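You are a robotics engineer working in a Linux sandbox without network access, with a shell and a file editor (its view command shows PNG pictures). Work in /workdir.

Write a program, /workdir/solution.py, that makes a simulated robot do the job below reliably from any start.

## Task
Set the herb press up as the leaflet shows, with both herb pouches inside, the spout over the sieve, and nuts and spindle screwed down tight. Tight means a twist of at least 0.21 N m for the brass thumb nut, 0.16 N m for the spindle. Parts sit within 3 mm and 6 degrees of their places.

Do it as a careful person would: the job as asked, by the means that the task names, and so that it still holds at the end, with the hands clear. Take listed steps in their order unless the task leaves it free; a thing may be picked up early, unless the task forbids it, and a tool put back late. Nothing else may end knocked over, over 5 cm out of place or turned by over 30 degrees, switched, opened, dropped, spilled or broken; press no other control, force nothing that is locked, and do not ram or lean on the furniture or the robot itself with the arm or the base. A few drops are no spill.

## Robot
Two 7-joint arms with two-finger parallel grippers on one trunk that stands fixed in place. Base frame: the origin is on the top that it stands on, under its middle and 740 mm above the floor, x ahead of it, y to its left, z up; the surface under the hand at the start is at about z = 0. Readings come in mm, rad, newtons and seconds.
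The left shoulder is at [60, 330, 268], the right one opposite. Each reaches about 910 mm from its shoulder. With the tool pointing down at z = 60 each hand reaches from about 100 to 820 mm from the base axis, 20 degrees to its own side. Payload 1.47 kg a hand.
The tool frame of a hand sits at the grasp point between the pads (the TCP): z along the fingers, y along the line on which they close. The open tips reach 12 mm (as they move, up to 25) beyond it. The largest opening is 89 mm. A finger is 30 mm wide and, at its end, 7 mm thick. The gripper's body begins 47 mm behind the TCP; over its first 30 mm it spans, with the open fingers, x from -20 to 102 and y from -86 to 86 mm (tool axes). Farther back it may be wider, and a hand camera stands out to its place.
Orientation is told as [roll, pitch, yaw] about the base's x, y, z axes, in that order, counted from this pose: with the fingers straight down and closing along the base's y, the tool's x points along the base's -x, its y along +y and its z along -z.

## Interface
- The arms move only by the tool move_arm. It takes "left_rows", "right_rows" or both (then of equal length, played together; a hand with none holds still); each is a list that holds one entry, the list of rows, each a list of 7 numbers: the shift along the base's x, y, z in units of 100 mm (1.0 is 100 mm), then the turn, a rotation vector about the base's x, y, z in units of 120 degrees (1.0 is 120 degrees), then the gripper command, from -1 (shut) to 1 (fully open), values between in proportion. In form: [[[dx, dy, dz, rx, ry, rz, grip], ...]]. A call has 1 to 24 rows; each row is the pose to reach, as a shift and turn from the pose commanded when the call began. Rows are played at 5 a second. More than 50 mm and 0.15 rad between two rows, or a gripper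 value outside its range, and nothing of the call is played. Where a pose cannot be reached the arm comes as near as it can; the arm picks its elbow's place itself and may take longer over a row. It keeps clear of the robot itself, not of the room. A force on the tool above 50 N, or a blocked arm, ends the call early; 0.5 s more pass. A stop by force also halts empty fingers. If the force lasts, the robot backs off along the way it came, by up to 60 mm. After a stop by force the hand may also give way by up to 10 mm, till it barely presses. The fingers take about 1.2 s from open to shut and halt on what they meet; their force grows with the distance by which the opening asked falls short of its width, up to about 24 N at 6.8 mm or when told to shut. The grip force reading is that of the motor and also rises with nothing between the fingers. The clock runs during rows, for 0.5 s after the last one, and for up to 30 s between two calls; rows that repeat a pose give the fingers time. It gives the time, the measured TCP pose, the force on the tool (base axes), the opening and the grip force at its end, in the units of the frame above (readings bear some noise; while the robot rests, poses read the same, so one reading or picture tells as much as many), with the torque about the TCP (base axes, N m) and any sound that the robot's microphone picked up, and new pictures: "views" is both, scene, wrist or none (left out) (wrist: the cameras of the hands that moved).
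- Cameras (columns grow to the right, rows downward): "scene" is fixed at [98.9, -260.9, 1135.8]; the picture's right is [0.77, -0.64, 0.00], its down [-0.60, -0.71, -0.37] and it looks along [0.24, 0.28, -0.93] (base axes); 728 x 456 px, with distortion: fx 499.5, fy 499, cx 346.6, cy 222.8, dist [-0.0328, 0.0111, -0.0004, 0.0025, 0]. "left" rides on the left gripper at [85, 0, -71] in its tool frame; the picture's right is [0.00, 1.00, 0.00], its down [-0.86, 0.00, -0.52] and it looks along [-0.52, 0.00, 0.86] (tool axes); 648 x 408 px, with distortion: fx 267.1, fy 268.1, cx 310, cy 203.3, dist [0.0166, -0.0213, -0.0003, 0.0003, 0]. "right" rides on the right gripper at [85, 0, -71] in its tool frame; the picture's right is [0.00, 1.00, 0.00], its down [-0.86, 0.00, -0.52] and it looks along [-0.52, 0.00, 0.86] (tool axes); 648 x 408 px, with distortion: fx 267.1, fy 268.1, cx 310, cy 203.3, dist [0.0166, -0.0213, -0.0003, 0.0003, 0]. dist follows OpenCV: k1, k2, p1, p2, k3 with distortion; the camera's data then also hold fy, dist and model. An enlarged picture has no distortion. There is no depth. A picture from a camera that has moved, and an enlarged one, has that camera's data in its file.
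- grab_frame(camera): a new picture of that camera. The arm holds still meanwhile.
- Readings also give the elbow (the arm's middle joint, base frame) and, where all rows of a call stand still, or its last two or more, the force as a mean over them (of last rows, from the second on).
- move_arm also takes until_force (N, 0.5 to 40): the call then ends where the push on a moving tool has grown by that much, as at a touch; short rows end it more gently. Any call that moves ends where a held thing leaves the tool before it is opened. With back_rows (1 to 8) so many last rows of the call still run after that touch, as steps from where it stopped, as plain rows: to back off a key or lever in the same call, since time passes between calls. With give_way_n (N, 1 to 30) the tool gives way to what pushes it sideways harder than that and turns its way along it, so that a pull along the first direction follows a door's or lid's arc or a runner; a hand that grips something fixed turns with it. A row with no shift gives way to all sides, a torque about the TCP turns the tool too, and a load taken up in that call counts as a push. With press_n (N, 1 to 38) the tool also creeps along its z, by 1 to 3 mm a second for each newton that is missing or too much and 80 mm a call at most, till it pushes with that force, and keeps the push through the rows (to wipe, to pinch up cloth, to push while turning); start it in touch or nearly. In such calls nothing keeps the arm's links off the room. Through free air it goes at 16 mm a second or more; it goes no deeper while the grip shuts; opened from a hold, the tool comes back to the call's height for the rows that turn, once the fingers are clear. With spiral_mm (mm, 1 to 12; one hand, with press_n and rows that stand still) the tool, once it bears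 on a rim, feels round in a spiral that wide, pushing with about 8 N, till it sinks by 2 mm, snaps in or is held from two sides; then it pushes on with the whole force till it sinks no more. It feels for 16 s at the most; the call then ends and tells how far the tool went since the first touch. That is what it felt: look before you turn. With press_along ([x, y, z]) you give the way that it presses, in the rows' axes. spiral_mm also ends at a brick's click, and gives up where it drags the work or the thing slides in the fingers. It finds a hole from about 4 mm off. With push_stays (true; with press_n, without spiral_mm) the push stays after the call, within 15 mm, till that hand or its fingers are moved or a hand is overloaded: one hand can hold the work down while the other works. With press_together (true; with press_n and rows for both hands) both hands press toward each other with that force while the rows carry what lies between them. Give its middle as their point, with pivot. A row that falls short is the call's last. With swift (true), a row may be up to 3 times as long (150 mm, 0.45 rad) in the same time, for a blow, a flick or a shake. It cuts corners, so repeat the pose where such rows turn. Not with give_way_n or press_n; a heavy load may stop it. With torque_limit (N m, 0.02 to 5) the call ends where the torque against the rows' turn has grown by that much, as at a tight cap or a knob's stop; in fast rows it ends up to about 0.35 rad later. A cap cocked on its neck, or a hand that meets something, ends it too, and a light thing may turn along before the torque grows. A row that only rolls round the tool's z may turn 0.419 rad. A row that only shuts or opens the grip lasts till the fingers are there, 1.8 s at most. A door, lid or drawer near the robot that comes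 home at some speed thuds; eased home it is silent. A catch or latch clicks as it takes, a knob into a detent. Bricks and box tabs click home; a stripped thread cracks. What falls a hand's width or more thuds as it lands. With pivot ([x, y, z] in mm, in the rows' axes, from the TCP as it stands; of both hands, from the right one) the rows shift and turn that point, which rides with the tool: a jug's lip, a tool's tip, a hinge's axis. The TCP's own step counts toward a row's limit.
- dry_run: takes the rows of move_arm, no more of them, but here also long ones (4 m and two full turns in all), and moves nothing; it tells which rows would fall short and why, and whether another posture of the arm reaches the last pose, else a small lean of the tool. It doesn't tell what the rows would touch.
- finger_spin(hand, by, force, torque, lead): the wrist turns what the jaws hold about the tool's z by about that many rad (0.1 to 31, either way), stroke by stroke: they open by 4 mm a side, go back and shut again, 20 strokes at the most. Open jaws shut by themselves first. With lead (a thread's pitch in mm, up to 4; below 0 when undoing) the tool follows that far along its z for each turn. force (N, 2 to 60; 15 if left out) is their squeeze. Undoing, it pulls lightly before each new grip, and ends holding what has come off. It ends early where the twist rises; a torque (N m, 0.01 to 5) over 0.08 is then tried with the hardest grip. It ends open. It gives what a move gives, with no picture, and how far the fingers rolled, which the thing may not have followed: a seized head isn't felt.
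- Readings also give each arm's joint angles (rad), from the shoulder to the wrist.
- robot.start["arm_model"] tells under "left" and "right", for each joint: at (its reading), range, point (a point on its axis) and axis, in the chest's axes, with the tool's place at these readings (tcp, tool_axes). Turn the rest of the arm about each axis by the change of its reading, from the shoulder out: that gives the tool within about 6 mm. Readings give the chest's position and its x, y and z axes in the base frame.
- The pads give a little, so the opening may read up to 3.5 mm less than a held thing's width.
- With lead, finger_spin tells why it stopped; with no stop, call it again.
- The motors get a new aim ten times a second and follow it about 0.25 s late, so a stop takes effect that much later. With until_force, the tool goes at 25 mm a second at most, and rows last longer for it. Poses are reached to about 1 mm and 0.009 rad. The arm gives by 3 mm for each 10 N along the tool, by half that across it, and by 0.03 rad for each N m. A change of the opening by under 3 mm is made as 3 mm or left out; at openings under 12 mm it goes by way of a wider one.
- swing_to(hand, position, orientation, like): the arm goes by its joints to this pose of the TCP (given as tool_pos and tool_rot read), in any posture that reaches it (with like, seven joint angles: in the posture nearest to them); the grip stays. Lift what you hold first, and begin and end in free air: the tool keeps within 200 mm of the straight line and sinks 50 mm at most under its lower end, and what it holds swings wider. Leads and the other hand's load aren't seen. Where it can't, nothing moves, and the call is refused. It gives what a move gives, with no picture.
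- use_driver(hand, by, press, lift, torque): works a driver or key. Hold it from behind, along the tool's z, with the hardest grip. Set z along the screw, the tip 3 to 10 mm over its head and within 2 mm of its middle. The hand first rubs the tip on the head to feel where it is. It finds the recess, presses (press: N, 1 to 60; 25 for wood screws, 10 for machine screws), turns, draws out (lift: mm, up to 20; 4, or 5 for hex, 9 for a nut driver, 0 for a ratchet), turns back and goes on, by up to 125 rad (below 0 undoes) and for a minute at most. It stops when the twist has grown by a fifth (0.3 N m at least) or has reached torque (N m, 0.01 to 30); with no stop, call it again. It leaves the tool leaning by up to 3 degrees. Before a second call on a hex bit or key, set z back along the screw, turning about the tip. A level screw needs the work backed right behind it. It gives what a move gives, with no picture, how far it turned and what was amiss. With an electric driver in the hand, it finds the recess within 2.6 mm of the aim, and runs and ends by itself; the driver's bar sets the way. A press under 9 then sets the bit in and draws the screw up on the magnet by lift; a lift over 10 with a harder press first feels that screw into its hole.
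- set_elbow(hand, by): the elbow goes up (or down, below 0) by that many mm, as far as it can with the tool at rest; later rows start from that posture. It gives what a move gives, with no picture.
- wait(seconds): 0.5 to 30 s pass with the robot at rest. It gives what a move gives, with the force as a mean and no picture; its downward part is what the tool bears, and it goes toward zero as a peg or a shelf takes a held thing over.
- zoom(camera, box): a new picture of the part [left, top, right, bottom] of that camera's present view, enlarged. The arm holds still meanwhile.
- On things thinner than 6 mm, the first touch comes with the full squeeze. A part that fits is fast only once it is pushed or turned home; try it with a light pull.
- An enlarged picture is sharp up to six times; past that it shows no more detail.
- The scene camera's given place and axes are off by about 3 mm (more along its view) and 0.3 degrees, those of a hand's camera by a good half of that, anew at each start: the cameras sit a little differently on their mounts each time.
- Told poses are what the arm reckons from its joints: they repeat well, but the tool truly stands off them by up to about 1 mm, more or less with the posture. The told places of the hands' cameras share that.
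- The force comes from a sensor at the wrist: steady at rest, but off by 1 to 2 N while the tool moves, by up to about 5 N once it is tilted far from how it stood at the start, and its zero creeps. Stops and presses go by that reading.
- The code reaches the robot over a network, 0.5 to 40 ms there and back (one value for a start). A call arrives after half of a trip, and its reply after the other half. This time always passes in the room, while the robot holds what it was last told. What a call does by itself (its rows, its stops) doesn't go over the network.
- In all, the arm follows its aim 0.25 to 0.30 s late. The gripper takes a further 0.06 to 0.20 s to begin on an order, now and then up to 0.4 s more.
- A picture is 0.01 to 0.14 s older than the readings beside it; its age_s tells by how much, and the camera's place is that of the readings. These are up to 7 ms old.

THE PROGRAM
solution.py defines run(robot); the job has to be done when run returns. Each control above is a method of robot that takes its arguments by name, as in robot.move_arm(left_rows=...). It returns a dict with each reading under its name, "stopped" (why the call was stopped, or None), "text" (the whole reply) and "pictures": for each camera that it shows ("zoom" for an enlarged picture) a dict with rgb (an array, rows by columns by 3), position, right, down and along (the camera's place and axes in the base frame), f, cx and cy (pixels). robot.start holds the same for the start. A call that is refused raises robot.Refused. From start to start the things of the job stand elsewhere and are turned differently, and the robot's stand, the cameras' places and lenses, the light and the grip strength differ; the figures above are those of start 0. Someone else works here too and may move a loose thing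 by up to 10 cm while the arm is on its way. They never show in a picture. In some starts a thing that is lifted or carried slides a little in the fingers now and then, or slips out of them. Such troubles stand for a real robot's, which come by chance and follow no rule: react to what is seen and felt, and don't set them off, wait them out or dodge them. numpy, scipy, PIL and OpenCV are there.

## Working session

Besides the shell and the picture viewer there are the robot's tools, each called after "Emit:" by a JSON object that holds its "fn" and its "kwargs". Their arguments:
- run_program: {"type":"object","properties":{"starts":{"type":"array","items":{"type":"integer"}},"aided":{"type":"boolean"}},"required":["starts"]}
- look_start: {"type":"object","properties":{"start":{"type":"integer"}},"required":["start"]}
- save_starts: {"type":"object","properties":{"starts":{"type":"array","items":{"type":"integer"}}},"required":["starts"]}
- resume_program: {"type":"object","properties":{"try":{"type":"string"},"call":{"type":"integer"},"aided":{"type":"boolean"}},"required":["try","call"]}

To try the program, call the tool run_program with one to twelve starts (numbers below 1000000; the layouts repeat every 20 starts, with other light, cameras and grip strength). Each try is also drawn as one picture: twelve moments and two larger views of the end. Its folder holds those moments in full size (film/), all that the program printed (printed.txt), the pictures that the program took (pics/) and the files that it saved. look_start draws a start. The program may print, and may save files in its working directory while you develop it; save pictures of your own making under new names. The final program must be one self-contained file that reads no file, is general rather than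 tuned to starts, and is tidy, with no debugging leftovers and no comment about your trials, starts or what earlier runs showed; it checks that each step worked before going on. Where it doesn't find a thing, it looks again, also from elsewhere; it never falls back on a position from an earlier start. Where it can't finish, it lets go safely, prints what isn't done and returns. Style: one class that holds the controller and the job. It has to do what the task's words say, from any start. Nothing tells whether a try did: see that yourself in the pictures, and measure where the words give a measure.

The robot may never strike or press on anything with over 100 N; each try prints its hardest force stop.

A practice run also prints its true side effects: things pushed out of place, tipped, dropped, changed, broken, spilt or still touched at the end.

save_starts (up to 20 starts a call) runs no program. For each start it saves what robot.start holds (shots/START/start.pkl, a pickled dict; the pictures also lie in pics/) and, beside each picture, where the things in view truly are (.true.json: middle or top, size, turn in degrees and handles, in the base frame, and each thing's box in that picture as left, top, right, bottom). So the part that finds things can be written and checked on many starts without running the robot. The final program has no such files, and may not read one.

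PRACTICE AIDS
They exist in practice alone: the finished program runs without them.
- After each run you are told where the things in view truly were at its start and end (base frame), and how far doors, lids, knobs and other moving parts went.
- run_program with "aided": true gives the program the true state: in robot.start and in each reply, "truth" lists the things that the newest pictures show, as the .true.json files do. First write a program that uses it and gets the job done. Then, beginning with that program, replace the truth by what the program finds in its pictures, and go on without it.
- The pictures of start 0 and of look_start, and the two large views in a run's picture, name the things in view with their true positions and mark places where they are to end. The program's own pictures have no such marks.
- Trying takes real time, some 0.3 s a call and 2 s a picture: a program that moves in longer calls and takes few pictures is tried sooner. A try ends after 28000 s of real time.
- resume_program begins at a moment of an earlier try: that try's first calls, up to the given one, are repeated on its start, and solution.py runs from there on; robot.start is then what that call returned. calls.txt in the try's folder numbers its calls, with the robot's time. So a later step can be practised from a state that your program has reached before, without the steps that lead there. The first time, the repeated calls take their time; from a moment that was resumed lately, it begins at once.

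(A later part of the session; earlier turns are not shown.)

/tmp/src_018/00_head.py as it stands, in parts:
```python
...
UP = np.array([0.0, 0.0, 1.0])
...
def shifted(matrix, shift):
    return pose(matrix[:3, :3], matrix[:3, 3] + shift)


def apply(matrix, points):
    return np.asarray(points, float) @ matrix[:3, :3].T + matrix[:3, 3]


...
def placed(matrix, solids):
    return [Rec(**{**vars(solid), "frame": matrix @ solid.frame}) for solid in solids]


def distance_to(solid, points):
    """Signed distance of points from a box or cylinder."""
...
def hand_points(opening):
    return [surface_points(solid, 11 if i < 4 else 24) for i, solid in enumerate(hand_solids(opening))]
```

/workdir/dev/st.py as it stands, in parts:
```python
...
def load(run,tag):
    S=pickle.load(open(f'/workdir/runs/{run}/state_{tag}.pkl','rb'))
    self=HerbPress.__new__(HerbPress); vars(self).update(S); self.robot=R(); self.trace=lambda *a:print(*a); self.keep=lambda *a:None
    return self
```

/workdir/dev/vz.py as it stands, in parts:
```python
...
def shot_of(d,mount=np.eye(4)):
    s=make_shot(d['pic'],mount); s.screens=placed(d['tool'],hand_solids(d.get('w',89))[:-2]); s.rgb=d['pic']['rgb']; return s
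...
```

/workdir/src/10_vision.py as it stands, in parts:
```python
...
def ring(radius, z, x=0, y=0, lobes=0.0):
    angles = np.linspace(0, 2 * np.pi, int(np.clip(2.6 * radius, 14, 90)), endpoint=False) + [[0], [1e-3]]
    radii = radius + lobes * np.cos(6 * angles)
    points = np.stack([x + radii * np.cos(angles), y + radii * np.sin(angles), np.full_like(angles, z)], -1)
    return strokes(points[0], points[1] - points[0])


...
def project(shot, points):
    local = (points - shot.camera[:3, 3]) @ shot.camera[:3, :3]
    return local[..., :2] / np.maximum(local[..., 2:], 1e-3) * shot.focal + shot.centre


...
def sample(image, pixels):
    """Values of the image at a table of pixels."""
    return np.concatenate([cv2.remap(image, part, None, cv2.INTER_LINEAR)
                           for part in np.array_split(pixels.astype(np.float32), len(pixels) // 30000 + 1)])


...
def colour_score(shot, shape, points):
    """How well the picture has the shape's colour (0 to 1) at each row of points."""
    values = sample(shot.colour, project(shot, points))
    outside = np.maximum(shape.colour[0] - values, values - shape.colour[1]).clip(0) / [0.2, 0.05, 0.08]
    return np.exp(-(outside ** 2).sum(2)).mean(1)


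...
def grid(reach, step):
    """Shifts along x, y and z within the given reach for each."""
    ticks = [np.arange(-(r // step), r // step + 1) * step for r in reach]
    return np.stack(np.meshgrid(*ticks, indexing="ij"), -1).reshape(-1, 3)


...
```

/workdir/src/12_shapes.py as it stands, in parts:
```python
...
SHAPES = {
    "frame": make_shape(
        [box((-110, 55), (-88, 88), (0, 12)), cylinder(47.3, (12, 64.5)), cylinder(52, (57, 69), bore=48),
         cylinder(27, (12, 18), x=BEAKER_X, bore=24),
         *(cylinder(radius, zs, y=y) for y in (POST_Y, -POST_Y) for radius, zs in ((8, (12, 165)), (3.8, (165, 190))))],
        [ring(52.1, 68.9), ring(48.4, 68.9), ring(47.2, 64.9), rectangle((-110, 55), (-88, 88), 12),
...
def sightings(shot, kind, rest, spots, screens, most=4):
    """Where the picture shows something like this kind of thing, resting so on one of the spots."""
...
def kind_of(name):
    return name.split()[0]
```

```bash
cd /workdir; cat dev/lg.sh; cut -c1-230 runs/019_start1/log.txt | sed -n '1,200p'
```

```text
#!/bin/bash
# lg.sh run from-pattern [count]
sed -n "/$2/,\$p" /workdir/runs/$1/log.txt | sed 's/the force on the tool changed by as much.*/touch/; s/call move_arm stopped in //; s/ \+/ /g' | awk '/\[shot/{printf "%s ", $3; next}{print}' | cut -c1-${4:-260} | head -${3:-100}
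2   [shot 0 ]
2   [shot 1 ]
4   [shot 2 ]
4   [shot 3 ]
4 found frame [317.48  39.87  96.32] 0 0.85
8   [shot 4 ]
8   [shot 5 ]
10   [shot 6 ]
10   [shot 7 ]
12   [shot 8 ]
12   [shot 9 ]
12 found leaflet [ 489.17 -271.28    1.12] 0.94
12 found block [ 435.31 -250.36    1.07] 0.85
16   [shot 10 ]
20   [shot 11 ]
24   [shot 12 ]
24 calibrated left [345.87  39.69   0.03] [-0.08 -0.05  0.01] [0.83 0.8  0.87]
24 mount [ 0.4  -1.68 -1.22] [0.16 0.18 0.09]
30   [shot 13 ]
34   [shot 14 ]
38   [shot 15 ]
38 calibrated right [345.8   40.11   0.  ] [-0.02 -0.02  0.16] [0.88 0.81 0.85]
38 mount [-0.22 -0.6   2.99] [0.08 0.08 0.  ]
38 found block [ 435.24 -249.95   -0.05] 0.86
38 found crossbar [ 341.59 -180.87    7.94] 0 0.91
38 found beaker [158.52 145.44  18.  ] 0 0.89
38 found disc [550.14 292.31   4.41] 0 0.88
38 found pouch 1 [493.64  39.21   9.78] 0 0.86
38 found nut 1 [ 435.35 -195.54   37.99] 0 0.86
38 found pouch 2 [415.08 295.89   9.78] 0 0.86
38 found plunger [ 154.21 -201.36   17.99] 0 0.86
38 found nut 2 [ 435.58 -145.57   38.  ] 0 0.85
38 found spindle [ 276.68 -113.87   22.95] 91 0.8
38 found sleeve [525.13 142.66  31.06] 0 0.78
38 found sieve [298.84 345.05  10.46] 0 0.75
38 found pan [292.91 217.51  11.96] 0 0.69
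38 STEP beaker
38 take beaker right 18 28 None [1.32 0.18 0.   2.15 0.21 0.81 1.52] [0.94 0.62 0.   1.52 0.11 0.88 2.44]
76   [shot 16 ]
76    seen [158.25 145.86  -0.32] [-0.27  0.42 -0.31] 0.0 0.88
81   [shot 17 ]
81    seen [158.13 145.91  -0.69] [-0.12  0.05 -0.37] 0.001 0.82
83    grip 42.9 26.8 [ 0.1 -0.1 -0.1] [-0.06 -0.64  0.4 ]
85    lifted 42.9 27.6 [ 0.   0.  -0.3]
92   [shot 18 ]
92    load [ 0.21 -0.23 -0.27] [ 0.08  0.11 -0.01] 0.84
94   call move_arm stopped in row 24 (right hand): the force on the tool changed by as much as was asked; the commanded pose now lies on the row's line, as far along as the tool g
100    down [0. 0. 0.] [ 0.38  0.36 -0.61] [ 0.4 -0.5  0.8] 42.9
103    let go 54.0 [ 0.1 -0.1 -0.2]
103 take beaker left 33 13 frame [ 0.34 -0.09  0.    2.48  0.01  0.75 -2.64] [ 0.99 -0.14  0.    2.67  0.    0.61 -2.15]
115   [shot 19 ]
115    seen [430.4  199.33  -0.32] [-0.04 -0.69  0.03] 0.003 0.89
120   [shot 20 ]
120    seen [430.63 199.41  -0.52] [ 0.23  0.09 -0.2 ] 0.003 0.82
122    grip 43.5 27.3 [ 0.2 -0.3  0.2] [-0.91 -0.35  0.38]
123    lifted 43.5 27.1 [ 0.2 -0.3 -0.5]
126   call move_arm stopped in row 5 (left hand): the held thing left the tool; the commanded pose is now the measured one
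127 ERROR beaker the left arm was stopped on its way
131    let go 10.8 [0.1 0.1 0. ]
137   [shot 21 ]
137 found beaker [393.72 212.86  21.59] 90 0.76
137   [shot 22 ]
144   [shot 23 ]
144   [shot 24 ]
146   [shot 25 ]
146   [shot 26 ]
155   [shot 27 ]
155   [shot 28 ]
156   [shot 29 ]
156   [shot 30 ]
156 found disc [550.09 292.71   4.43] 0 0.89
156 found pouch 1 [416.8  295.42   9.73] 0 0.87
156 found crossbar [ 340.99 -181.47    7.9 ] 0 0.87
156 found pouch 2 [492.4   39.48   9.73] 0 0.85
156 found nut 1 [ 435.56 -195.95   37.98] 0 0.85
156 found nut 2 [ 434.94 -145.89   37.99] 0 0.84
156 found plunger [ 154.05 -201.13   17.98] 0 0.84
156 found sieve [298.42 342.85  10.49] 0 0.79
156 found spindle [ 275.65 -113.66   22.96] 90 0.77
156 found sleeve [524.9  142.9   31.08] 0 0.76
156 found pan [294.13 218.78  12.05] 0 0.75
184   [shot 31 ]
187   [shot 32 ]
187   [shot 33 ]
189   [shot 34 ]
189   [shot 35 ]
190   [shot 36 ]
190   [shot 37 ]
198   [shot 38 ]
198   [shot 39 ]
198 found disc [549.68 291.82   4.4 ] 0 0.88
198 found crossbar [ 340.51 -181.09    7.94] 0 0.88
198 found nut 1 [ 434.71 -195.72   37.99] 0 0.86
198 found pouch 1 [492.31  38.72   9.78] 0 0.86
198 found nut 2 [ 434.41 -145.81   38.  ] 0 0.84
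198 found pouch 2 [417.01 296.13   9.74] 0 0.84
198 found plunger [ 153.82 -201.24   18.  ] 0 0.82
198 found spindle [ 274.72 -116.42   23.  ] 91 0.75
198 found sieve [298.03 345.55  10.47] 0 0.74
198 found sleeve [524.62 142.25  31.05] 0 0.72
198 found pan [292.04 217.48  12.05] 0 0.66
220   [shot 40 ]
220 ERROR beaker it was not found
222   [shot 41 ]
222 found beaker [394.19 213.09  21.66] 90 0.69
222   [shot 42 ]
222 found beaker [394.28 212.88  21.65] 90 0.67
222 take beaker left 2 38 None [ 0.34 -0.2   0.    2.62 -0.    0.73  1.94] [ 0.34 -0.09  0.    2.48  0.    0.74  2.69]
232   [shot 43 ]
232    seen [394.89 194.51  21.75] [ 0.09 -0.37  0.11] 1.572 0.74
233   call move_arm stopped in row 5 (left hand): the force on the tool changed by as much as was asked; the commanded pose now lies on the row's line, as far along as the tool got
237 ERROR beaker the fingers met something on the way down
241 take beaker left 2 38 None [ 0.34 -0.2   0.    2.62  0.    0.73  1.94] [ 0.34 -0.09  0.    2.48  0.    0.74  2.69]
246   [shot 44 ]
246    seen [394.87 194.49  21.72] [-0.02 -0.02 -0.03] 1.572 0.75
247   call move_arm stopped in row 5 (left hand): the force on the tool changed by as much as was asked; the commanded pose now lies on the row's line, as far along as the tool got
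252 ERROR beaker the fingers met something on the way down
255 take beaker left 2 28 None [ 0.34 -0.2   0.    2.62  0.    0.73  1.94] [ 0.34 -0.09  0.    2.48  0.    0.74  1.91]
261   [shot 45 ]
261    seen [394.92 194.58  21.85] [0.05 0.09 0.13] 1.572 0.74
262   call move_arm stopped in row 5 (left hand): the force on the tool changed by as much as was asked; the commanded pose now lies on the row's line, as far along as the tool got
266 ERROR beaker the fingers met something on the way down
270 take beaker left 2 28 None [ 0.34 -0.2   0.    2.62  0.    0.73  1.94] [ 0.34 -0.09  0.    2.48  0.    0.74  1.91]
276   [shot 46 ]
276    seen [394.81 194.5   21.72] [-0.12 -0.09 -0.13] 1.572 0.76
277   call move_arm stopped in row 5 (left hand): the force on the tool changed by as much as was asked; the commanded pose now lies on the row's line, as far along as the tool got
281 ERROR beaker the fingers met something on the way down
287   [shot 47 ]
287   [shot 48 ]
```

View /workdir/runs/019_start1/film.png

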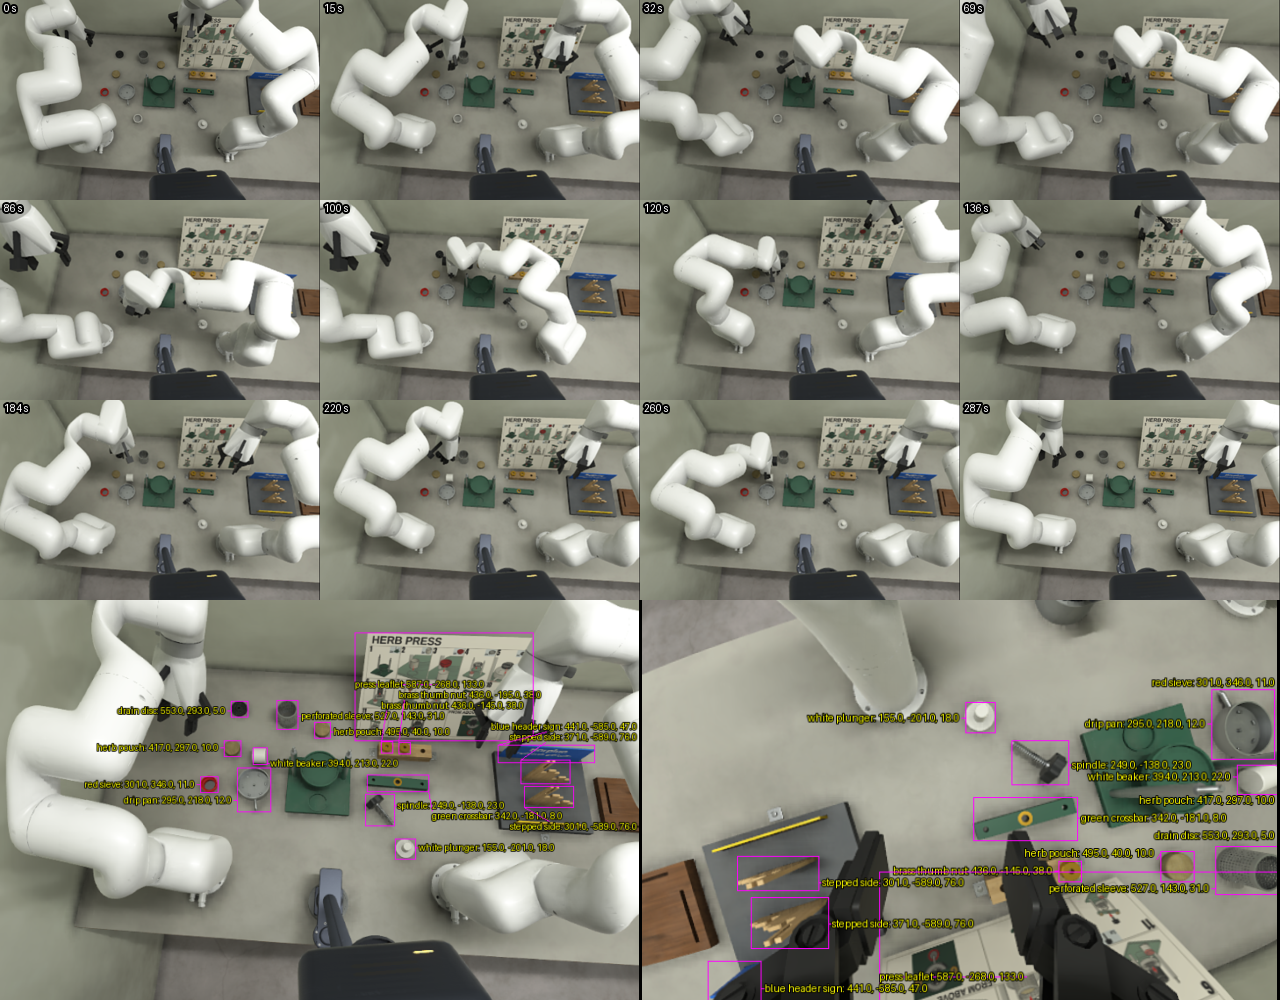

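```bash
cd /workdir; cat dev/multi.py; python dev/multi.py 019_start1:21,22,31,40,42,43 cols=3 w=500; grep -n "" runs/019_start1/calls.txt | sed -n '112,126p' | cut -c1-420
```

```text
# usage: multi.py run:i,j run:k ... [raw] [cols=3] [w=600]
exec(open('/workdir/dev/vz.py').read())
opt=dict(a.split('=') for a in sys.argv[1:] if '=' in a); ims=[]
for a in sys.argv[1:]:
    if ':' not in a: continue
    run,ids=a.split(':'); K=pickle.load(open(f'/workdir/runs/{run}/kept.pkl','rb'))
    for i in map(int,ids.split(',')):
        d=K[i]; s=shot_of(d,d['mount']); items=[] if 'raw' in sys.argv else d['items']
        sol=lambda but:[x for n,P in list(d['places'].items())+list(d['items']) if n!=but and n not in('leaflet',) for x in placed(P,SHAPES[kind_of(n)].solids)]
        im=draw(s,[(SHAPES[kind_of(n)],P,sol(n)) for n,P in items],2); cv2.putText(im,run[-2:]+':'+str(i),(5,40),0,1.4,(0,255,255),3); ims.append(im)
    del K
sheet(ims,int(opt.get('cols',3)),w=int(opt.get('w',600)))
112:112 198.3 s zoom
113:113 220.0 s swing_to
114:114 220.0 s zoom
115:115 222.5 s swing_to
116:116 222.5 s zoom
117:117 223.7 s zoom
118:118 230.3 s swing_to
119:119 232.0 s move_arm
120:120 232.0 s zoom
121:121 233.1 s move_arm
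122:122 237.3 s move_arm
123:123 241.0 s move_arm
124:124 245.3 s swing_to
125:125 246.2 s move_arm
126:126 246.2 s zoom
```

View /workdir/dev/a.png

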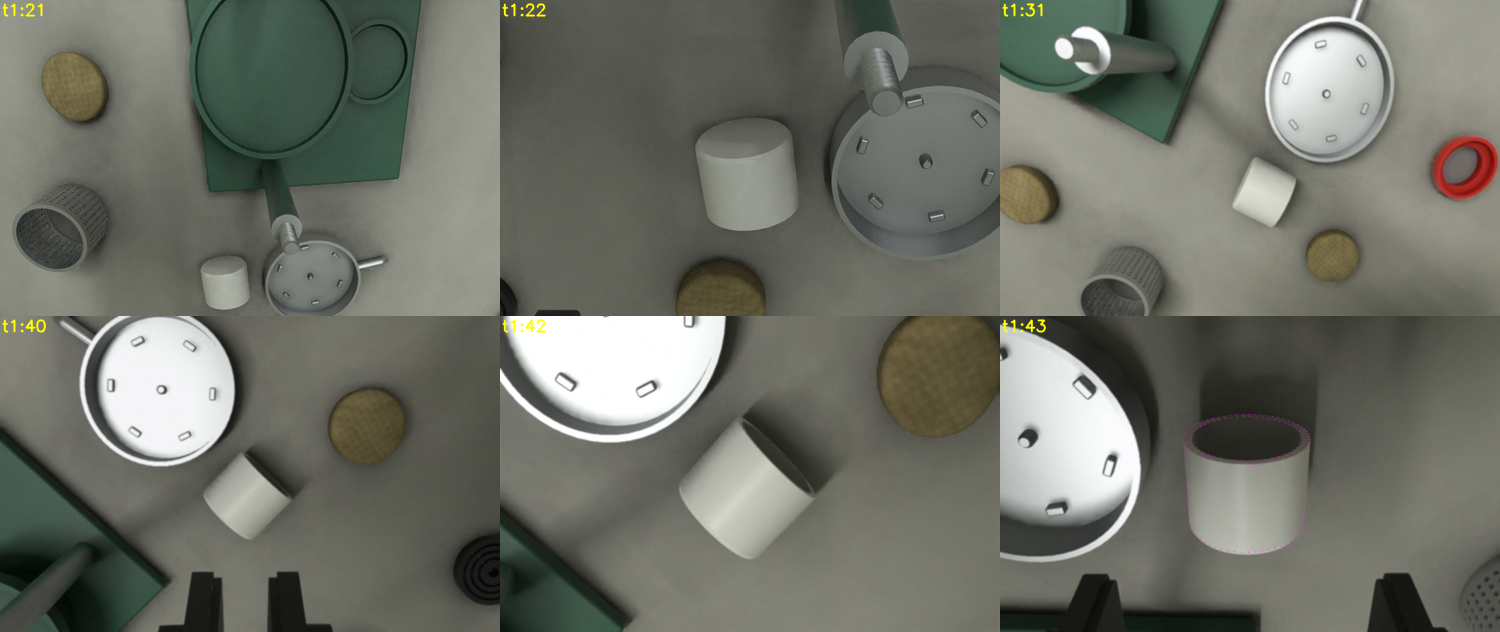

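```bash
cd /workdir; cat dev/vz.py; cat > dev/an24.py <<'E'
exec(open('/workdir/dev/vz.py').read())
K=pickle.load(open('/workdir/runs/019_start1/kept.pkl','rb'))
d=K[43]; print(d['tool'],d['w'])
P=d['places']
for dz in np.arange(0,101,10):
    T=shifted(d['tool'],-dz*UP); out=[]
    for i,pts in enumerate(hand_points(60)):
        pts=apply(T,pts)
        g=min((distance_to(s,pts).min(),n) for n in P for s in placed(P[n],SHAPES[kind_of(n)].solids))
        if g[0]<12: out.append((i,round(g[0],1),g[1]))
    print(dz,round(T[2,3]),out)
for i in (21,22,31,40,41,42):
    d=K[i]; s=shot_of(d,d['mount'])
    c=np.array([394,213,22.]); 
    print(i,sample(s.colour,project(s,ring(4,0)[0]+c)[None])[0].mean(0), colour_score(s,SHAPES['beaker'],(ring(4,0)[0]+c)[None]))
    around=c+grid((27,27,0),6); print('  lines',4*sample(cv2.GaussianBlur(s.areas[1],(0,0),3),project(s,around)[None]).mean())
    scr=[x for n,Q in d['places'].items() if n!='beaker' for x in placed(Q,SHAPES[kind_of(n)].solids)]
    bench=grid((380,720,0),3)+[380,40,0]
    for solid in scr: bench=bench[distance_to(solid,bench+5*UP)>10]
    for r in SHAPES['beaker'].rests:
        print('  ',[(apply(x.place,SHAPES['beaker'].middle).round(),round(x.score,2)) for x in sightings(s,'beaker',r,bench,scr)])
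E
python dev/an24.py
```

```text
import sys,time,pickle,glob
sys.path.insert(0,'/workdir/dev')
for f in sorted(glob.glob('/workdir/src/[01]*.py')): exec(open(f).read())
np.set_printoptions(precision=2,suppress=True,linewidth=170)
from data import *
def shot_of(d,mount=np.eye(4)):
    s=make_shot(d['pic'],mount); s.screens=placed(d['tool'],hand_solids(d.get('w',89))[:-2]); s.rgb=d['pic']['rgb']; return s
def draw(s,items,k=1,crop=None):
    im=cv2.resize(s.rgb[:,:,::-1],None,fx=k,fy=k,interpolation=cv2.INTER_CUBIC); U=[]
    for j,(shape,place,*scr) in enumerate(items):
        e,_=visible_edges(s,shape,place,*scr); u=project(s,apply(place,e[0])); U.append(u)
        for p in u: cv2.circle(im,tuple(np.round(((p+.5)*k-.5)*16).astype(int)),10,[(255,0,255),(255,255,0),(0,255,255),(0,0,255)][j%4],-1,cv2.LINE_AA,4)
    if crop and len(np.vstack(U)):
        U=np.vstack(U)*k; c=(U.max(0)+U.min(0))/2; r=max(np.ptp(U,axis=0)/[1.58,1])*.6
        M=np.array([[1,0,-c[0]+r*1.58],[0,1,-c[1]+r]],float); im=cv2.warpAffine(im,M,(int(r*3.16),int(r*2)))
    return im
def sheet(ims,cols,out='/workdir/dev/a.png',w=640):
    ims=[cv2.resize(i,(w,int(w*.633)),interpolation=cv2.INTER_AREA) for i in ims]
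    while len(ims)%cols: ims.append(ims[0]*0)
    cv2.imwrite(out,np.vstack([np.hstack(ims[i:i+cols]) for i in range(0,len(ims),cols)]))
def rest_of(t):
    k=t['kind']; c=t['c']
    if k=='spindle':
        if t['tilt']<20: return pose(np.eye(3),[c[0],c[1],4])
        return None
    if k=='crossbar': return pose(yawed(t['yaw']+np.pi/2),[c[0],c[1],0])
    if k=='leaflet': return pose(yawed(t['yaw']+np.pi/2),[c[0]-96,c[1],0])
    return pose(yawed(t['yaw']),[c[0],c[1],30 if k=='nut' else 0])
[[ -0.03   1.    -0.   394.69]
 [  1.     0.03   0.   212.94]
 [  0.    -0.    -1.   115.25]
 [  0.     0.     0.     1.  ]] 59.7
0 115 []
10 105 []
20 95 []
30 85 []
40 75 []
50 65 []
60 55 [(0, np.float64(10.9), 'beaker'), (1, np.float64(10.3), 'beaker')]
70 45 [(0, np.float64(8.5), 'beaker'), (1, np.float64(4.3), 'pan'), (2, np.float64(11.7), 'beaker'), (3, np.float64(11.1), 'beaker')]
80 35 [(0, np.float64(8.4), 'beaker'), (1, np.float64(4.2), 'pan'), (2, np.float64(8.7), 'beaker'), (3, np.float64(2.4), 'pan')]
90 25 [(0, np.float64(8.8), 'beaker'), (1, np.float64(4.2), 'pan'), (2, np.float64(8.8), 'beaker'), (3, np.float64(-0.4), 'pan'), (4, np.float64(9.8), 'beaker'), (5, np.float64(9.4), 'beaker')]
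100 15 [(0, np.float64(12.0), 'beaker'), (1, np.float64(4.3), 'pan'), (2, np.float64(8.7), 'beaker'), (3, np.float64(-0.4), 'pan'), (4, np.float64(1.5), 'beaker'), (5, np.float64(1.0), 'beaker')]
21 [ 0.28 -0.01 -0.02] [1.]
  lines 0.48660994
   [(array([394., 217.,  18.]), np.float64(0.42))]
   [(array([394., 213.,  22.]), np.float64(0.76)), (array([251., 202.,  22.]), np.float64(0.23)), (array([547., 148.,  22.]), np.float64(0.18))]
   [(array([394., 216.,  18.]), np.float64(0.42))]
22 [ 0.48 -0.01 -0.03] [1.]
  lines 0.18534555
   []
   [(array([394., 212.,  22.]), np.float64(0.53)), (array([300., 180.,  22.]), np.float64(0.0)), (array([372., 221.,  22.]), np.float64(0.28))]
   []
31 [ 0.42 -0.01 -0.02] [1.]
  lines 0.44958788
   [(array([388., 214.,  18.]), np.float64(0.33)), (array([332., 159.,  18.]), np.float64(0.17)), (array([512., 175.,  18.]), np.float64(0.06))]
   [(array([512., 154.,  22.]), np.float64(0.15)), (array([370., 216.,  22.]), np.float64(0.18)), (array([360., 254.,  22.]), np.float64(0.31)), (array([521., 108.,  22.]), np.float64(0.37))]
   [(array([334., 161.,  18.]), np.float64(0.17)), (array([386., 215.,  18.]), np.float64(0.4)), (array([517., 176.,  18.]), np.float64(0.1))]
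40 [ 0.55 -0.01 -0.03] [1.]
  lines 0.3477739
   [(array([393., 213.,  18.]), np.float64(0.33)), (array([330., 162.,  18.]), np.float64(0.18))]
   [(array([330., 170.,  22.]), np.float64(0.34)), (array([372., 212.,  22.]), np.float64(0.36))]
   [(array([298., 160.,  18.]), np.float64(0.11)), (array([393., 214.,  18.]), np.float64(0.36))]
41 [ 0.52 -0.01 -0.03] [1.]
  lines 0.39901757
   [(array([392., 211.,  18.]), np.float64(0.31))]
   [(array([394., 213.,  22.]), np.float64(0.69)), (array([556., 284.,  22.]), np.float64(0.19)), (array([324., 167.,  22.]), np.float64(0.33)), (array([272., 181.,  22.]), np.float64(0.34))]
   [(array([330., 162.,  18.]), np.float64(0.14))]
42 [ 0.51 -0.01 -0.03] [1.]
  lines 0.18827216
   []
   [(array([394., 213.,  22.]), np.float64(0.67)), (array([378., 129.,  22.]), np.float64(0.08)), (array([352., 183.,  22.]), np.float64(0.24)), (array([371., 237.,  22.]), np.float64(0.23))]
   []
```

```bash
cd /workdir; cat > dev/errs.sh <<'E'
#!/bin/bash
# errs.sh run [before] [after]
sed 's/the force on the tool changed by as much.*/touch/; s/call move_arm stopped in //; s/; the commanded.*//; s/ \+/ /g' /workdir/runs/$1/log.txt | awk '/\[shot/{printf "%s ", $3; next}{print}' | grep -v "found .* 0 0\.[789]" | grep -B${2:-5} -A${3:-12} "ERROR" | cut -c1-${4:-190}
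E
chmod +x dev/errs.sh; for s in 0 16 2 5; do echo "=== $s"; dev/errs.sh 019_start$s 5 9; done
```

```text
=== 0
126 take sieve right 34 38 None [1.21 0.4 0. 1.95 0.74 0.59 1.67] [ 1.15 0.08 0. 2.45 -0.89 0.22 -1.94]
21 140 seen [225.3 248.99 -0.16] [-0.13 0.63 -0.22] 0.0 0.85
22 145 seen [225.08 249.17 -0.45] [-0.22 0.17 -0.29] 0.0 0.74
147 grip 46.4 23.5 [0.4 0. 0.3] [ 0.12 -0.15 0.71]
147 row 5 (right hand): the held thing left the tool
149 ERROR sieve it slipped while it was lifted
153 let go 10.8 [ 0. -0.3 -0.5]
23 162 found sieve [267.1 265.7 10.43] 180 0.75
24 162 found sieve [267.22 265.53 10.43] 180 0.79
162 take sieve right 18 34 None [ 1.25 0.61 0. 2.29 0.03 -0.8 -0.01] [1.14 0.71 0. 1.33 0.17 1.59 0.31]
25 176 seen [267.63 266.38 20.57] [ 0.42 0.85 -0.36] 3.14 0.71
26 181 seen [267.12 266.35 20.63] [-0.51 -0.03 0.06] 3.14 0.78
183 grip 46.4 23.2 [ 0.1 0.3 -0.5] [0.32 0.54 0.64]
184 lifted 46.4 23.4 [ 0.2 0.2 -1.1]
27 195 alternative 0.43 0.49 [ 3.82 3.08 -0.47]
--
893 STEP spindle
893 take spindle right 19 49 None [ 0.22 0.5 0.45 1.73 -0.21 1.15 0.2 ] [ 0.17 -0.17 0. 2.55 0.04 0.94 0.14]
77 902 seen [537.18 -2.26 23.29] [0.64 2.53 0.76] 1.572 0.67
78 909 seen [527.8 -8.59 23.26] [-9.37 -6.33 -0.02] 1.577 0.5
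909 row 2 (right hand): touch
912 ERROR spindle the fingers met something beside it
915 take spindle right 14 33 None [0.6 0.76 0. 1.26 0.01 1.65 0.02] [1.04 0.95 0. 0.92 0.13 1.77 0.25]
79 922 seen [536.59 -5.56 23.23] [ 8.79 3.03 -0.04] 1.575 0.66
80 928 seen [536.69 -6.17 23.38] [ 0.1 -0.61 0.15] 1.575 0.42
932 grip 11.5 24.0 [ 0.6 0.4 -0.4] [-0.55 0.41 0.66]
933 lifted 11.5 24.1 [ 0.5 0.5 -1.3]
81 941 alternative 0.48 0.63 [-3.53 -3.24 11.41]
941 load [-10.56 -0.38 -6.94] [ 0.17 11.62 0.08] 0.63
944 row 24 (right hand): touch
950 down [0. 0. 0.] [-3.35 -3.33 1.16] [0.6 0.5 0.1] 11.5
=== 16
38 275 seen [465.14 116.6 0.27] [0.04 0.1 0.07] 0.0 0.65
277 grip 45.4 10.1 [ 0. -0.2 0.2] [0.51 0.21 0.84]
279 lifted 45.4 9.7 [ 0. -0.4 -0.4]
39 286 alternative 0.36 0.45 [ 0.77 -5.89 -5.91]
286 load [-0.32 0.84 0.05] [ 0.1 0.29 -0. ] 0.36
286 ERROR pouch 1 it does not show in the fingers
40 295 load [-1.33 -0.12 0.89] [0.04 0.92 0. ] 0.58
297 row 24 (left hand): touch
303 down [0. 0. 0.] [ 0.34 -0.59 -0.77] [-0.1 -0.2 0.5] 45.4
305 let go 57.0 [-0.3 -0.2 -0.3]
305 take pouch 1 left 56 30 frame [0.41 0.1 0. 2.29 0. 0.75 2.77] [ 0.86 0.18 0. 1.93 -0. 1.02 2.6 ]
41 308 seen [469.21 150.54 0.13] [-1.47 0.59 0.74] 0.003 0.72
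42 313 seen [468.74 150.93 0.02] [-0.47 0.39 -0.11] 0.002 0.66
314 grip 45.4 10.6 [-0.2 0. 0.3] [0.44 0.3 0.41]
316 lifted 45.4 10.1 [-0.3 -0.2 -0.4]
=== 2
41 296 seen [479.21 137.89 0.89] [ 0.38 -1.61 0.88] 0.0 0.7
42 301 seen [479.12 137.6 0.56] [-0.08 -0.29 -0.34] 0.0 0.69
304 grip 45.6 10.2 [-0.6 0.2 0.1] [ 0.19 -0.08 0.15]
305 lifted 45.6 10.5 [-0.4 0.6 -0.8]
305 row 4 (left hand): the held thing left the tool
307 ERROR pouch 2 the left arm was stopped on its way
311 let go 52.8 [-0.6 0.4 -0.5]
312 take pouch 2 left 57 30 frame [ 0.43 0.15 0. 2.22 -0. 0.77 -0.97] [ 0.86 0.18 0. 1.93 0. 1.02 -0.89]
45 316 seen [483.25 136.6 -0.43] [ 0.21 -0.11 -0.4 ] 0.0 0.71
46 321 seen [483.36 135.71 -0.06] [ 0.1 -0.89 0.37] 0.0 0.68
323 grip 45.6 10.0 [-0.8 0.4 0.2] [ 0.35 -0.21 0.17]
325 lifted 45.6 10.4 [-0.5 0.3 -0.7]
47 332 alternative 0.45 0.62 [ 1.35 4.9 -4.62]
332 load [-5.38 0.21 4.58] [-0.09 -6.2 0.01] 0.62
332 frame [ 0.15 0.02 -0.03] 0.77
--
411 take nut 1 right 22 17 frame [ 0.2 0.06 0. 2.34 0. 0.74 -1.2 ] [ 0.54 -0.27 0. 2.28 0. 1.13 -2.6 ]
57 421 seen [ 486.31 -244.32 29.84] [ 0.95 0.57 -0.16] 0.0 0.72
58 425 seen [ 486.01 -244.7 29.35] [-0.3 -0.38 -0.49] 0.0 0.76
427 grip 29.6 28.0 [-0.9 -0.4 0.3] [0.19 0.12 0.66]
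427 row 4 (right hand): the held thing left the tool
428 ERROR nut 1 it slipped while it was lifted
432 let go 10.8 [-0.7 -0.5 0. ]
59 435 found nut 1 [ 413.81 -250.85 14.69] 90 0.7
60 435 found nut 1 [ 409.06 -249.25 14.67] 90 0.56
435 take nut 1 right 18 16 None [ 0.16 -0.04 0. 2.44 0.12 0.9 0.47] [ 0.24 0.81 0.45 1.58 0.81 1.21 -2.21]
61 444 seen [ 402.38 -247.32 14.5 ] [ 0.74 -1.08 -0.17] 1.571 0.5
62 449 seen [ 402.18 -247.09 14.25] [-0.2 0.23 -0.26] 1.572 0.54
451 grip 28.9 27.9 [-1.1 -0.4 0.1] [-0.53 -0.23 0.47]
452 lifted 28.9 27.8 [-0.7 -0.3 -1. ]
63 465 load [-0.38 -0.36 0. ] [-0.03 -0.52 -0.19] 0.5
=== 5
196 take sleeve left 39 19 frame [ 0.57 -0.14 0. 2.47 0. 0.81 -1.53] [ 0.86 0.22 0. 1.97 -0. 0.96 -1.23]
30 202 seen [388.71 120.98 0.53] [-0.1 -0.48 0.46] 0.001 0.76
31 207 seen [388.67 121.1 -0.15] [-0.05 0.12 -0.68] 0.001 0.76
209 grip 57.6 27.3 [-0.1 0.3 0.1] [-0.58 0.71 0.53]
209 row 5 (left hand): the held thing left the tool
210 ERROR sleeve it slipped while it was lifted
214 let go 10.8 [ 0.2 0.2 -0.1]
32 216 found sleeve [296. 156.13 29.04] 90 0.71
227 found spindle [ 383.76 -410.74 23.02] 89 0.81
227 found sleeve [295.75 156.28 28.99] 90 0.81
42 242 found sleeve [307.29 163.84 28.97] 90 0.67
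250 found spindle [ 383.77 -411.24 22.98] 90 0.78
250 found sleeve [293.69 155.41 28.93] 90 0.72
52 266 found sleeve [297.66 161.85 28.91] 90 0.6
53 266 found sleeve [300.71 165.12 28.91] 90 0.43
266 take sleeve left 31 28 None [ 0.47 -0.25 0.45 2.63 -0.4 1.04 -0.8 ] [-0.16 0.02 0.45 2.62 0.89 1.33 -2.68]
54 276 seen [318.5 200.33 28.72] [ 6.14 6.49 -0.19] 1.57 0.2
276 ERROR sleeve it is no longer where it was
55 283 found sleeve [295.14 157.56 28.89] 90 0.77
298 found sleeve [295.58 156.31 28.92] 90 0.84
298 found spindle [ 384.13 -410.82 23.01] 90 0.8
65 321 found sleeve [294.93 154.71 28.91] 90 0.61
66 321 found sleeve [295.95 157.71 29.37] 90 0.78
321 take sleeve right 33 25 None [ 1.18 0.34 0. 1.92 -0.23 0.88 -1.51] [ 0.73 1.17 0. 0.76 0.73 2.05 -2.36]
67 329 seen [325.36 148.19 29.24] [-0.08 0.03 -0.13] 1.569 0.8
68 335 seen [325.44 148.06 28.8 ] [ 0.08 -0.13 -0.44] 1.569 0.83
336 grip 56.8 27.5 [0.8 0. 0. ] [-0.19 -0.41 -0.16]
```

```bash
cd /workdir; for s in 8 9 11 13; do echo "=== $s"; dev/errs.sh 019_start$s 5 12; done
```

```text
=== 8
110 seated beaker [ 0.27 -0.52 0.02] [ 0.07 0.02 -0. ] 0.92
110 STEP sieve
111 take sieve right 20 22 None [1.49 0.11 0. 2.43 0.8 0.17 2.12] [ 0.21 -0.48 -0.45 2.85 0.38 0.86 1.11]
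18 125 seen [124.57 174.26 -0.19] [ 1.71 -1.39 -0.21] 0.0 0.88
19 130 seen [116.44 182.47 0.16] [-8.12 8.21 0.34] 0.0 0.18
130 ERROR sieve it is no longer where it was
152 found spindle [450.19 -4.41 23.02] 88 0.88
178 found spindle [450.62 -4.21 23.03] 88 0.89
178 ERROR sieve it was not found
178 take sieve left 14 24 None [ 0.16 -0.76 0.45 2.94 0.34 1.45 -0.06] [ 0.72 0.49 0. 1.71 -0.38 1.31 -0.68]
36 209 seen [142.19 244.56 0. ] [ 1.36 -0.62 -0.01] 0.0 0.86
37 214 seen [141.97 244.57 -0.58] [-0.22 0.01 -0.58] 0.001 0.77
216 grip 46.8 24.4 [-0.3 -0.3 0.5] [ 0.52 -0.36 0.55]
218 lifted 46.8 24.1 [-0.2 -0.6 0. ]
38 233 load [ 0.21 -0.02 -0.52] [-0.31 -0.93 0.17] 0.7
236 row 24 (left hand): touch
242 down [0. 0. 0.] [ 0.95 -0.36 -0.62] [-0.6 0.1 0.3] 45.6
244 let go 56.9 [-0.6 0.1 -0.1]
244 take sieve left 28 18 frame [ 0.55 0.26 0. 2.06 -0. 0.82 -1.36] [ 1.16 0.19 0. 2.17 0. 0.77 -1.98]
39 247 seen [490.47 64.73 -0.25] [-1.01 0.04 -0.07] 0.004 0.88
40 252 seen [490.85 64.46 -0.5 ] [ 0.38 -0.28 -0.26] 0.003 0.86
=== 9
173 take pan left 23 6 frame [ 0.42 -0.35 0. 2.75 0. 0.74 -1.07] [ 0.88 0.04 0. 2.3 0. 0.8 -0.69]
25 179 seen [301.71 197.29 -0.39] [ 1.02 -0.44 -0.56] 0.0 0.7
26 184 seen [301.69 197.56 -0.35] [-0.02 0.27 0.04] 0.001 0.74
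186 grip 5.5 27.5 [ 0.7 -0.4 0.3] [-0.66 0.19 0.89]
186 row 5 (left hand): the held thing left the tool
187 ERROR pan it slipped while it was lifted
191 let go 10.8 [ 1.2 0. -0.2]
192 take pan left 16 6 frame [ 0.41 -0.31 0. 2.72 -0. 0.74 -1.07] [ 0.88 0.04 0. 2.3 0. 0.8 -0.69]
29 196 seen [312.55 195.94 -0.34] [-0.08 0.37 -0.25] 0.001 0.67
30 201 seen [312.71 195.8 -0.48] [ 0.16 -0.14 -0.13] 0.001 0.74
203 grip 5.2 26.7 [0.9 0. 0.2] [-0.91 -0.23 1.04]
204 lifted 5.2 27.4 [ 0.7 -0.1 -1.4]
31 215 load [-0.15 -1.78 -0.79] [0.08 0.13 0.38] 0.66
215 frame [-0.63 -0.11 -0.1 ] 0.75
218 row 9 (left hand): touch
220 down [0. 0. 0.] [ 0.34 -0.48 0.25] [0.8 0.3 0.7] 5.2
223 let go 16.0 [ 0.7 -0.2 0. ]
32 223 frame [ 0.15 -0.01 0.22] 0.79
=== 11
32 268 seen [269.62 205.31 0.07] [-0.77 -0.5 0.11] 0.005 0.83
33 273 seen [269.67 205.53 -0.12] [ 0.05 0.23 -0.2 ] 0.004 0.87
275 grip 48.0 23.9 [-0.3 -0.5 -0.1] [ 0.9 -0.07 0.46]
276 lifted 48.0 24.0 [-0.1 -0.4 -0.4]
278 row 6 (right hand): the held thing left the tool
279 ERROR disc the right arm was stopped on its way
283 let go 4.0 [-0.1 -0.5 -0.1]
35 284 found disc [264.44 195.02 4.33] 180 0.85
284 marks 0.12
284 take disc right 25 20 None [1.03 0.47 0. 1.82 0.65 0.97 1.14] [ 1.25 0.31 0. 2.27 -1.53 0.97 2.48]
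36 290 seen [264.46 195.72 8.61] [ 0.02 0.69 -0.39] 3.139 0.85
37 295 seen [264.77 195.57 8.77] [ 0.3 -0.15 0.16] 3.138 0.81
297 grip 47.7 23.6 [ 0. -1. 0.3] [0.28 0.06 0.69]
298 lifted 47.7 23.6 [-0.3 -0.9 0.2]
38 308 load [-0.14 -0.02 -0.06] [ 0.04 0.22 -0.02] 0.85
316 down [0. 0. 0.] [ 0.37 -0.45 -3.68] [ 0.2 0.3 -0.5] 47.7
318 let go 52.7 [ 0.3 0. -0.4]
39 326 found disc [389.47 83.79 24.12] 90 0.66
--
46 373 seen [389.21 83.84 8.77] [-0.35 0.89 -0.23] 3.139 0.81
47 378 seen [389.51 83.63 8.8 ] [ 0.3 -0.21 0.03] 3.138 0.79
380 grip 48.0 23.8 [-0.7 -0.8 2.7] [ 0.6 -0.19 0.54]
382 lifted 48.0 23.5 [-0.4 -0.5 0. ]
382 row 6 (right hand): the held thing left the tool
384 ERROR disc the right arm was stopped on its way
388 let go 4.0 [-0.1 -0.5 -0.1]
49 390 found disc [339.27 81.07 4.35] 180 0.83
390 marks 0.12
390 take disc right 25 20 None [0.78 0.35 0. 1.98 0.59 1.05 0.94] [ 1.13 0.3 0. 2.28 -1.63 0.9 2.48]
50 396 seen [339.43 81.87 8.62] [ 0.17 0.8 -0.38] 3.139 0.84
51 401 seen [339.65 81.61 8.54] [ 0.21 -0.26 -0.09] 3.138 0.81
403 grip 48.7 23.5 [-0.2 -0.4 0.2] [ 0.31 -0.4 -0.61]
404 lifted 48.7 23.6 [-0.3 -0.5 -0.5]
52 412 load [-0.07 -0.06 0.26] [ 0.06 0.22 -0.04] 0.83
420 down [0. 0. 0.] [ 0.13 -0.33 -3.59] [ 0.3 0.5 -0.7] 48.7
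423 let go 53.3 [ 0.3 0.5 -0.9]
53 426 found disc [429.61 63.04 24.08] 90 0.7
--
717 seated pouch 2 46 46
717 STEP plunger
717 take plunger right 27 48 None [ 2.1 -0.96 -0.9 2.84 -0.56 1.62 0.41] [1.07 0.46 0. 1.7 0.14 1.46 0.24]
96 725 seen [ 129.1 -216.05 -0.21] [ 0.41 -0.05 -0.23] 0.0 0.84
97 730 seen [ 128. -207.09 -0.06] [-1.1 8.95 0.15] 0.0 0.11
730 ERROR plunger it is no longer where it was
736 take plunger right 13 37 None [ 1.23 -1.12 -0.9 2.91 -0.52 1.66 0.66] [0.98 0.27 0. 2.02 0.44 1.19 0.74]
100 745 seen [ 156. -291.39 -0.13] [-0.61 -0.05 -0.13] 0.0 0.82
101 747 seen [ 155.96 -291.12 0.01] [-0.05 0.26 0.14] 0.001 0.83
749 grip 0.0 19.7 [-0.4 0.1 -0.5] [ 0.06 0.1 55.43]
749 ERROR plunger the fingers did not close on it
753 let go 10.8 [-0.2 0.1 -0.3]
763 take plunger right 13 48 None [ 1.23 -1.12 -0.9 2.91 -0.52 1.66 0.66] [ 1.15 0.24 -0.45 2.14 -0.55 0.83 -1.26]
104 777 seen [ 156.14 -291.19 -0.25] [ 0.2 0.12 -0.12] 0.0 0.81
105 782 seen [ 155.43 -291.26 -0.52] [-0.71 -0.06 -0.27] 0.001 0.81
784 grip 22.0 24.0 [-0.5 0.1 0. ] [ 0.02 -0.51 -0.04]
786 lifted 22.0 23.9 [-0.4 0. -0.8]
106 798 load [ 0.4 -0.19 -0.61] [ 0.18 0.83 -0.1 ] 0.74
800 row 24 (right hand): touch
806 down [0. 0. 0.] [ 0.16 -0.31 -0.39] [-0.1 1. -0.7] 22.0
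808 let go 32.9 [-0.1 1.1 -0.9]
808 take plunger right 52 36 frame [ 0.53 0.23 0. 2.07 0. 0.84 -1.47] [ 0.75 -0.48 0. 2.58 0. 1.04 -1.35]
107 812 seen [489.78 -75.56 -0.06] [-0.55 -0.14 0.06] 0.002 0.88
=== 13
180 take pan right 55 6 frame [ 1.09 1.03 0. 0.8 -0. 1.31 -1.33] [ 0.84 0.21 0. 2.09 -0. 0.84 -0.73]
27 190 seen [358.78 262.58 -0.17] [ 1.33 0.24 -0.23] 0.001 0.71
28 195 seen [358.81 262.75 -0.54] [ 0.03 0.16 -0.37] 0.001 0.63
196 grip 5.5 26.9 [ 0.1 -0.2 0.3] [-0.31 0.03 1.27]
196 row 5 (right hand): the held thing left the tool
198 ERROR pan it slipped while it was lifted
202 let go 10.8 [-0.1 -0.1 0.1]
29 204 found pan [381.58 274.26 12.26] 0 0.69
204 take pan left 40 6 frame [ 0. -0.24 0. 2.65 0. 0.73 2.75] [ 0.72 0.04 0. 2.3 -0. 0.8 2.29]
31 215 seen [386.17 288.86 -0.56] [-0.37 -0.23 -0.84] 0.0 0.65
32 220 seen [386.05 288.94 -0.78] [-0.12 0.08 -0.22] 0.001 0.69
221 grip 5.5 27.0 [-0.5 0.2 0.2] [-0.33 0.48 0.44]
223 lifted 5.5 27.6 [ 0. 0.3 -1.6]
33 234 load [0.67 1.65 0.06] [-0.16 0.06 -0.56] 0.61
234 frame [-0.71 0.32 -0.12] 0.74
237 row 9 (left hand): touch
239 down [0. 0. 0.] [-0.28 0.23 -0.02] [ 0.1 0.2 -0.1] 5.5
243 let go 16.1 [-0.5 0.4 -0.3]
--
411 grip 21.6 27.6 [-0.6 -0.1 -0.2] [0.32 0.98 0.11]
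413 lifted 21.6 28.0 [-0.1 0.3 -0.3]
56 422 load [-0.63 0.02 0.29] [-0.14 -0.19 0.04] 0.62
425 row 12 (left hand): the held thing left the tool
428 down [0. 0. 0.] [-0.03 -0.06 29.11] [ 0. -0.2 -0.2] 0.0
428 ERROR plunger it slipped over its seat
431 let go 10.8 [ 0.2 -0.1 -0.1]
435 take plunger left 59 35 frame [ 0.27 -0.26 0. 2.64 -0. 0.76 -0.42] [ 0.79 -0.17 0. 2.31 -0. 1. -0.6 ]
59 440 seen [391.15 237.77 -0.18] [-0.13 0.44 -0.2 ] 0.0 0.78
60 445 seen [391.18 237.9 -0.47] [ 0.03 0.13 -0.29] 0.0 0.77
447 grip 22.1 27.8 [-0.3 -0.3 -0.3] [-0.26 0.53 0.32]
448 lifted 22.1 28.0 [-0.1 0.1 -0.5]
61 456 load [-0.21 -0.08 0.04] [0.15 0.22 0. ] 0.73
456 frame [ 0.16 0.3 -0.21] 0.79
458 row 18 (left hand): touch
462 down [ 0.31 -0.61 0. ] [ 0.63 -1.11 -0.26] [0.1 0. 0.7] 22.1
466 let go 32.4 [-0.1 0.1 0. ]
62 466 frame [-0.12 -0.07 -0.05] 0.83
```

```bash
cd /workdir; python dev/multi.py 019_start0:77,78,79,80,81,82 019_start16:39,40 019_start5:54 cols=3 w=600; dev/lg.sh 019_start0 "STEP spindle" 45 200
```

```text
893 STEP spindle
893 take spindle right 19 49 None [ 0.22 0.5 0.45 1.73 -0.21 1.15 0.2 ] [ 0.17 -0.17 0. 2.55 0.04 0.94 0.14]
77 902 seen [537.18 -2.26 23.29] [0.64 2.53 0.76] 1.572 0.67
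78 909 seen [527.8 -8.59 23.26] [-9.37 -6.33 -0.02] 1.577 0.5
909 row 2 (right hand): touch
912 ERROR spindle the fingers met something beside it
915 take spindle right 14 33 None [0.6 0.76 0. 1.26 0.01 1.65 0.02] [1.04 0.95 0. 0.92 0.13 1.77 0.25]
79 922 seen [536.59 -5.56 23.23] [ 8.79 3.03 -0.04] 1.575 0.66
80 928 seen [536.69 -6.17 23.38] [ 0.1 -0.61 0.15] 1.575 0.42
932 grip 11.5 24.0 [ 0.6 0.4 -0.4] [-0.55 0.41 0.66]
933 lifted 11.5 24.1 [ 0.5 0.5 -1.3]
81 941 alternative 0.48 0.63 [-3.53 -3.24 11.41]
941 load [-10.56 -0.38 -6.94] [ 0.17 11.62 0.08] 0.63
944 row 24 (right hand): touch
950 down [0. 0. 0.] [-3.35 -3.33 1.16] [0.6 0.5 0.1] 11.5
952 let go 25.6 [ 0.8 0.8 -0.4]
82 956 found spindle [294.11 152.72 24.08] 76 0.67
83 84 85 86 87 88 89 90 91 977 found spindle [293.47 152.52 24.1 ] 77 0.86
92 1000 found spindle [292.49 154.37 24.06] 75 0.84
93 1000 found spindle [292.97 152.99 24.21] 75 0.8
1000 take spindle right 48 32 block [ 1.08 0.18 0. 2.34 -0.87 0.19 1.12] [ 0.27 -0.07 0. 2.54 -1.17 0.85 -0.94]
94 1013 seen [348.08 207.1 5.91] [ 1.18 -0.08 1.58] 1.332 0.61
95 1020 seen [347.81 207.27 5.57] [-0.27 0.17 -0.34] 1.329 0.76
1024 grip 51.8 23.5 [0.2 0. 0.3] [-0.22 0.34 0.83]
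1026 lifted 51.8 23.2 [ 0.6 1.3 -1.3]
96 1039 load [ 0.24 -0.48 -0.45] [ 0.11 -0.24 -0.14] 0.66
1039 block [-0.27 -0.08 -0.15] 0.84
1042 row 23 (right hand): touch
1047 down [0. 0. 0.] [ 0.4 -0.33 0.19] [0.5 0.5 0. ] 51.8
1050 let go 65.9 [ 0.8 0.5 -0.5]
1050 take spindle right 48 67 frame [-0.05 -0.07 0. 2.29 0. 0.93 -2.15] [ 0.68 -0.16 0. 2.01 0. 1.3 -2.47]
97 1054 block [ 0.38 -0.15 -0.01] 0.88
1054 seen [ 486.23 -349.14 3.9 ] [ 0.4 0.35 -0.64] 0.017 0.72
98 1060 block [ 0.08 0.66 -0.12] 0.85
1060 seen [ 486.44 -348.84 3.86] [ 0.21 0.29 -0.03] 0.019 0.75
1062 grip 45.4 23.3 [ 0.7 0.5 -0.3] [-0.28 0.48 0.83]
1063 lifted 45.4 23.8 [ 0.7 0.6 -1. ]
99 1072 load [-1.78 -0.39 0.42] [ 0.13 -0.69 0.2 ] 0.69
1072 frame [-0.63 0.28 -0.06] 0.65
1075 row 12 (right hand): touch
1078 down [ 0.85 -0.8 0. ] [ 1.91 -1.04 -2. ] [ 3.1 0.9 -1.1] 44.6
1083 turned [395.74 -60.56 173.62] 0.141 [-3.2 -1.7 2.8] [-0.01, 0.03, 0.01]
1089 turned [397.16 -59.8 172.02] 2.756 [-1. 0. 2.4] [-0.08, 0.04, -0.01]
1089 row 5 (right hand): touch
1090 pulled True [397.22 -59.9 172.02] [ 0.1 0.4 -0.3]
```

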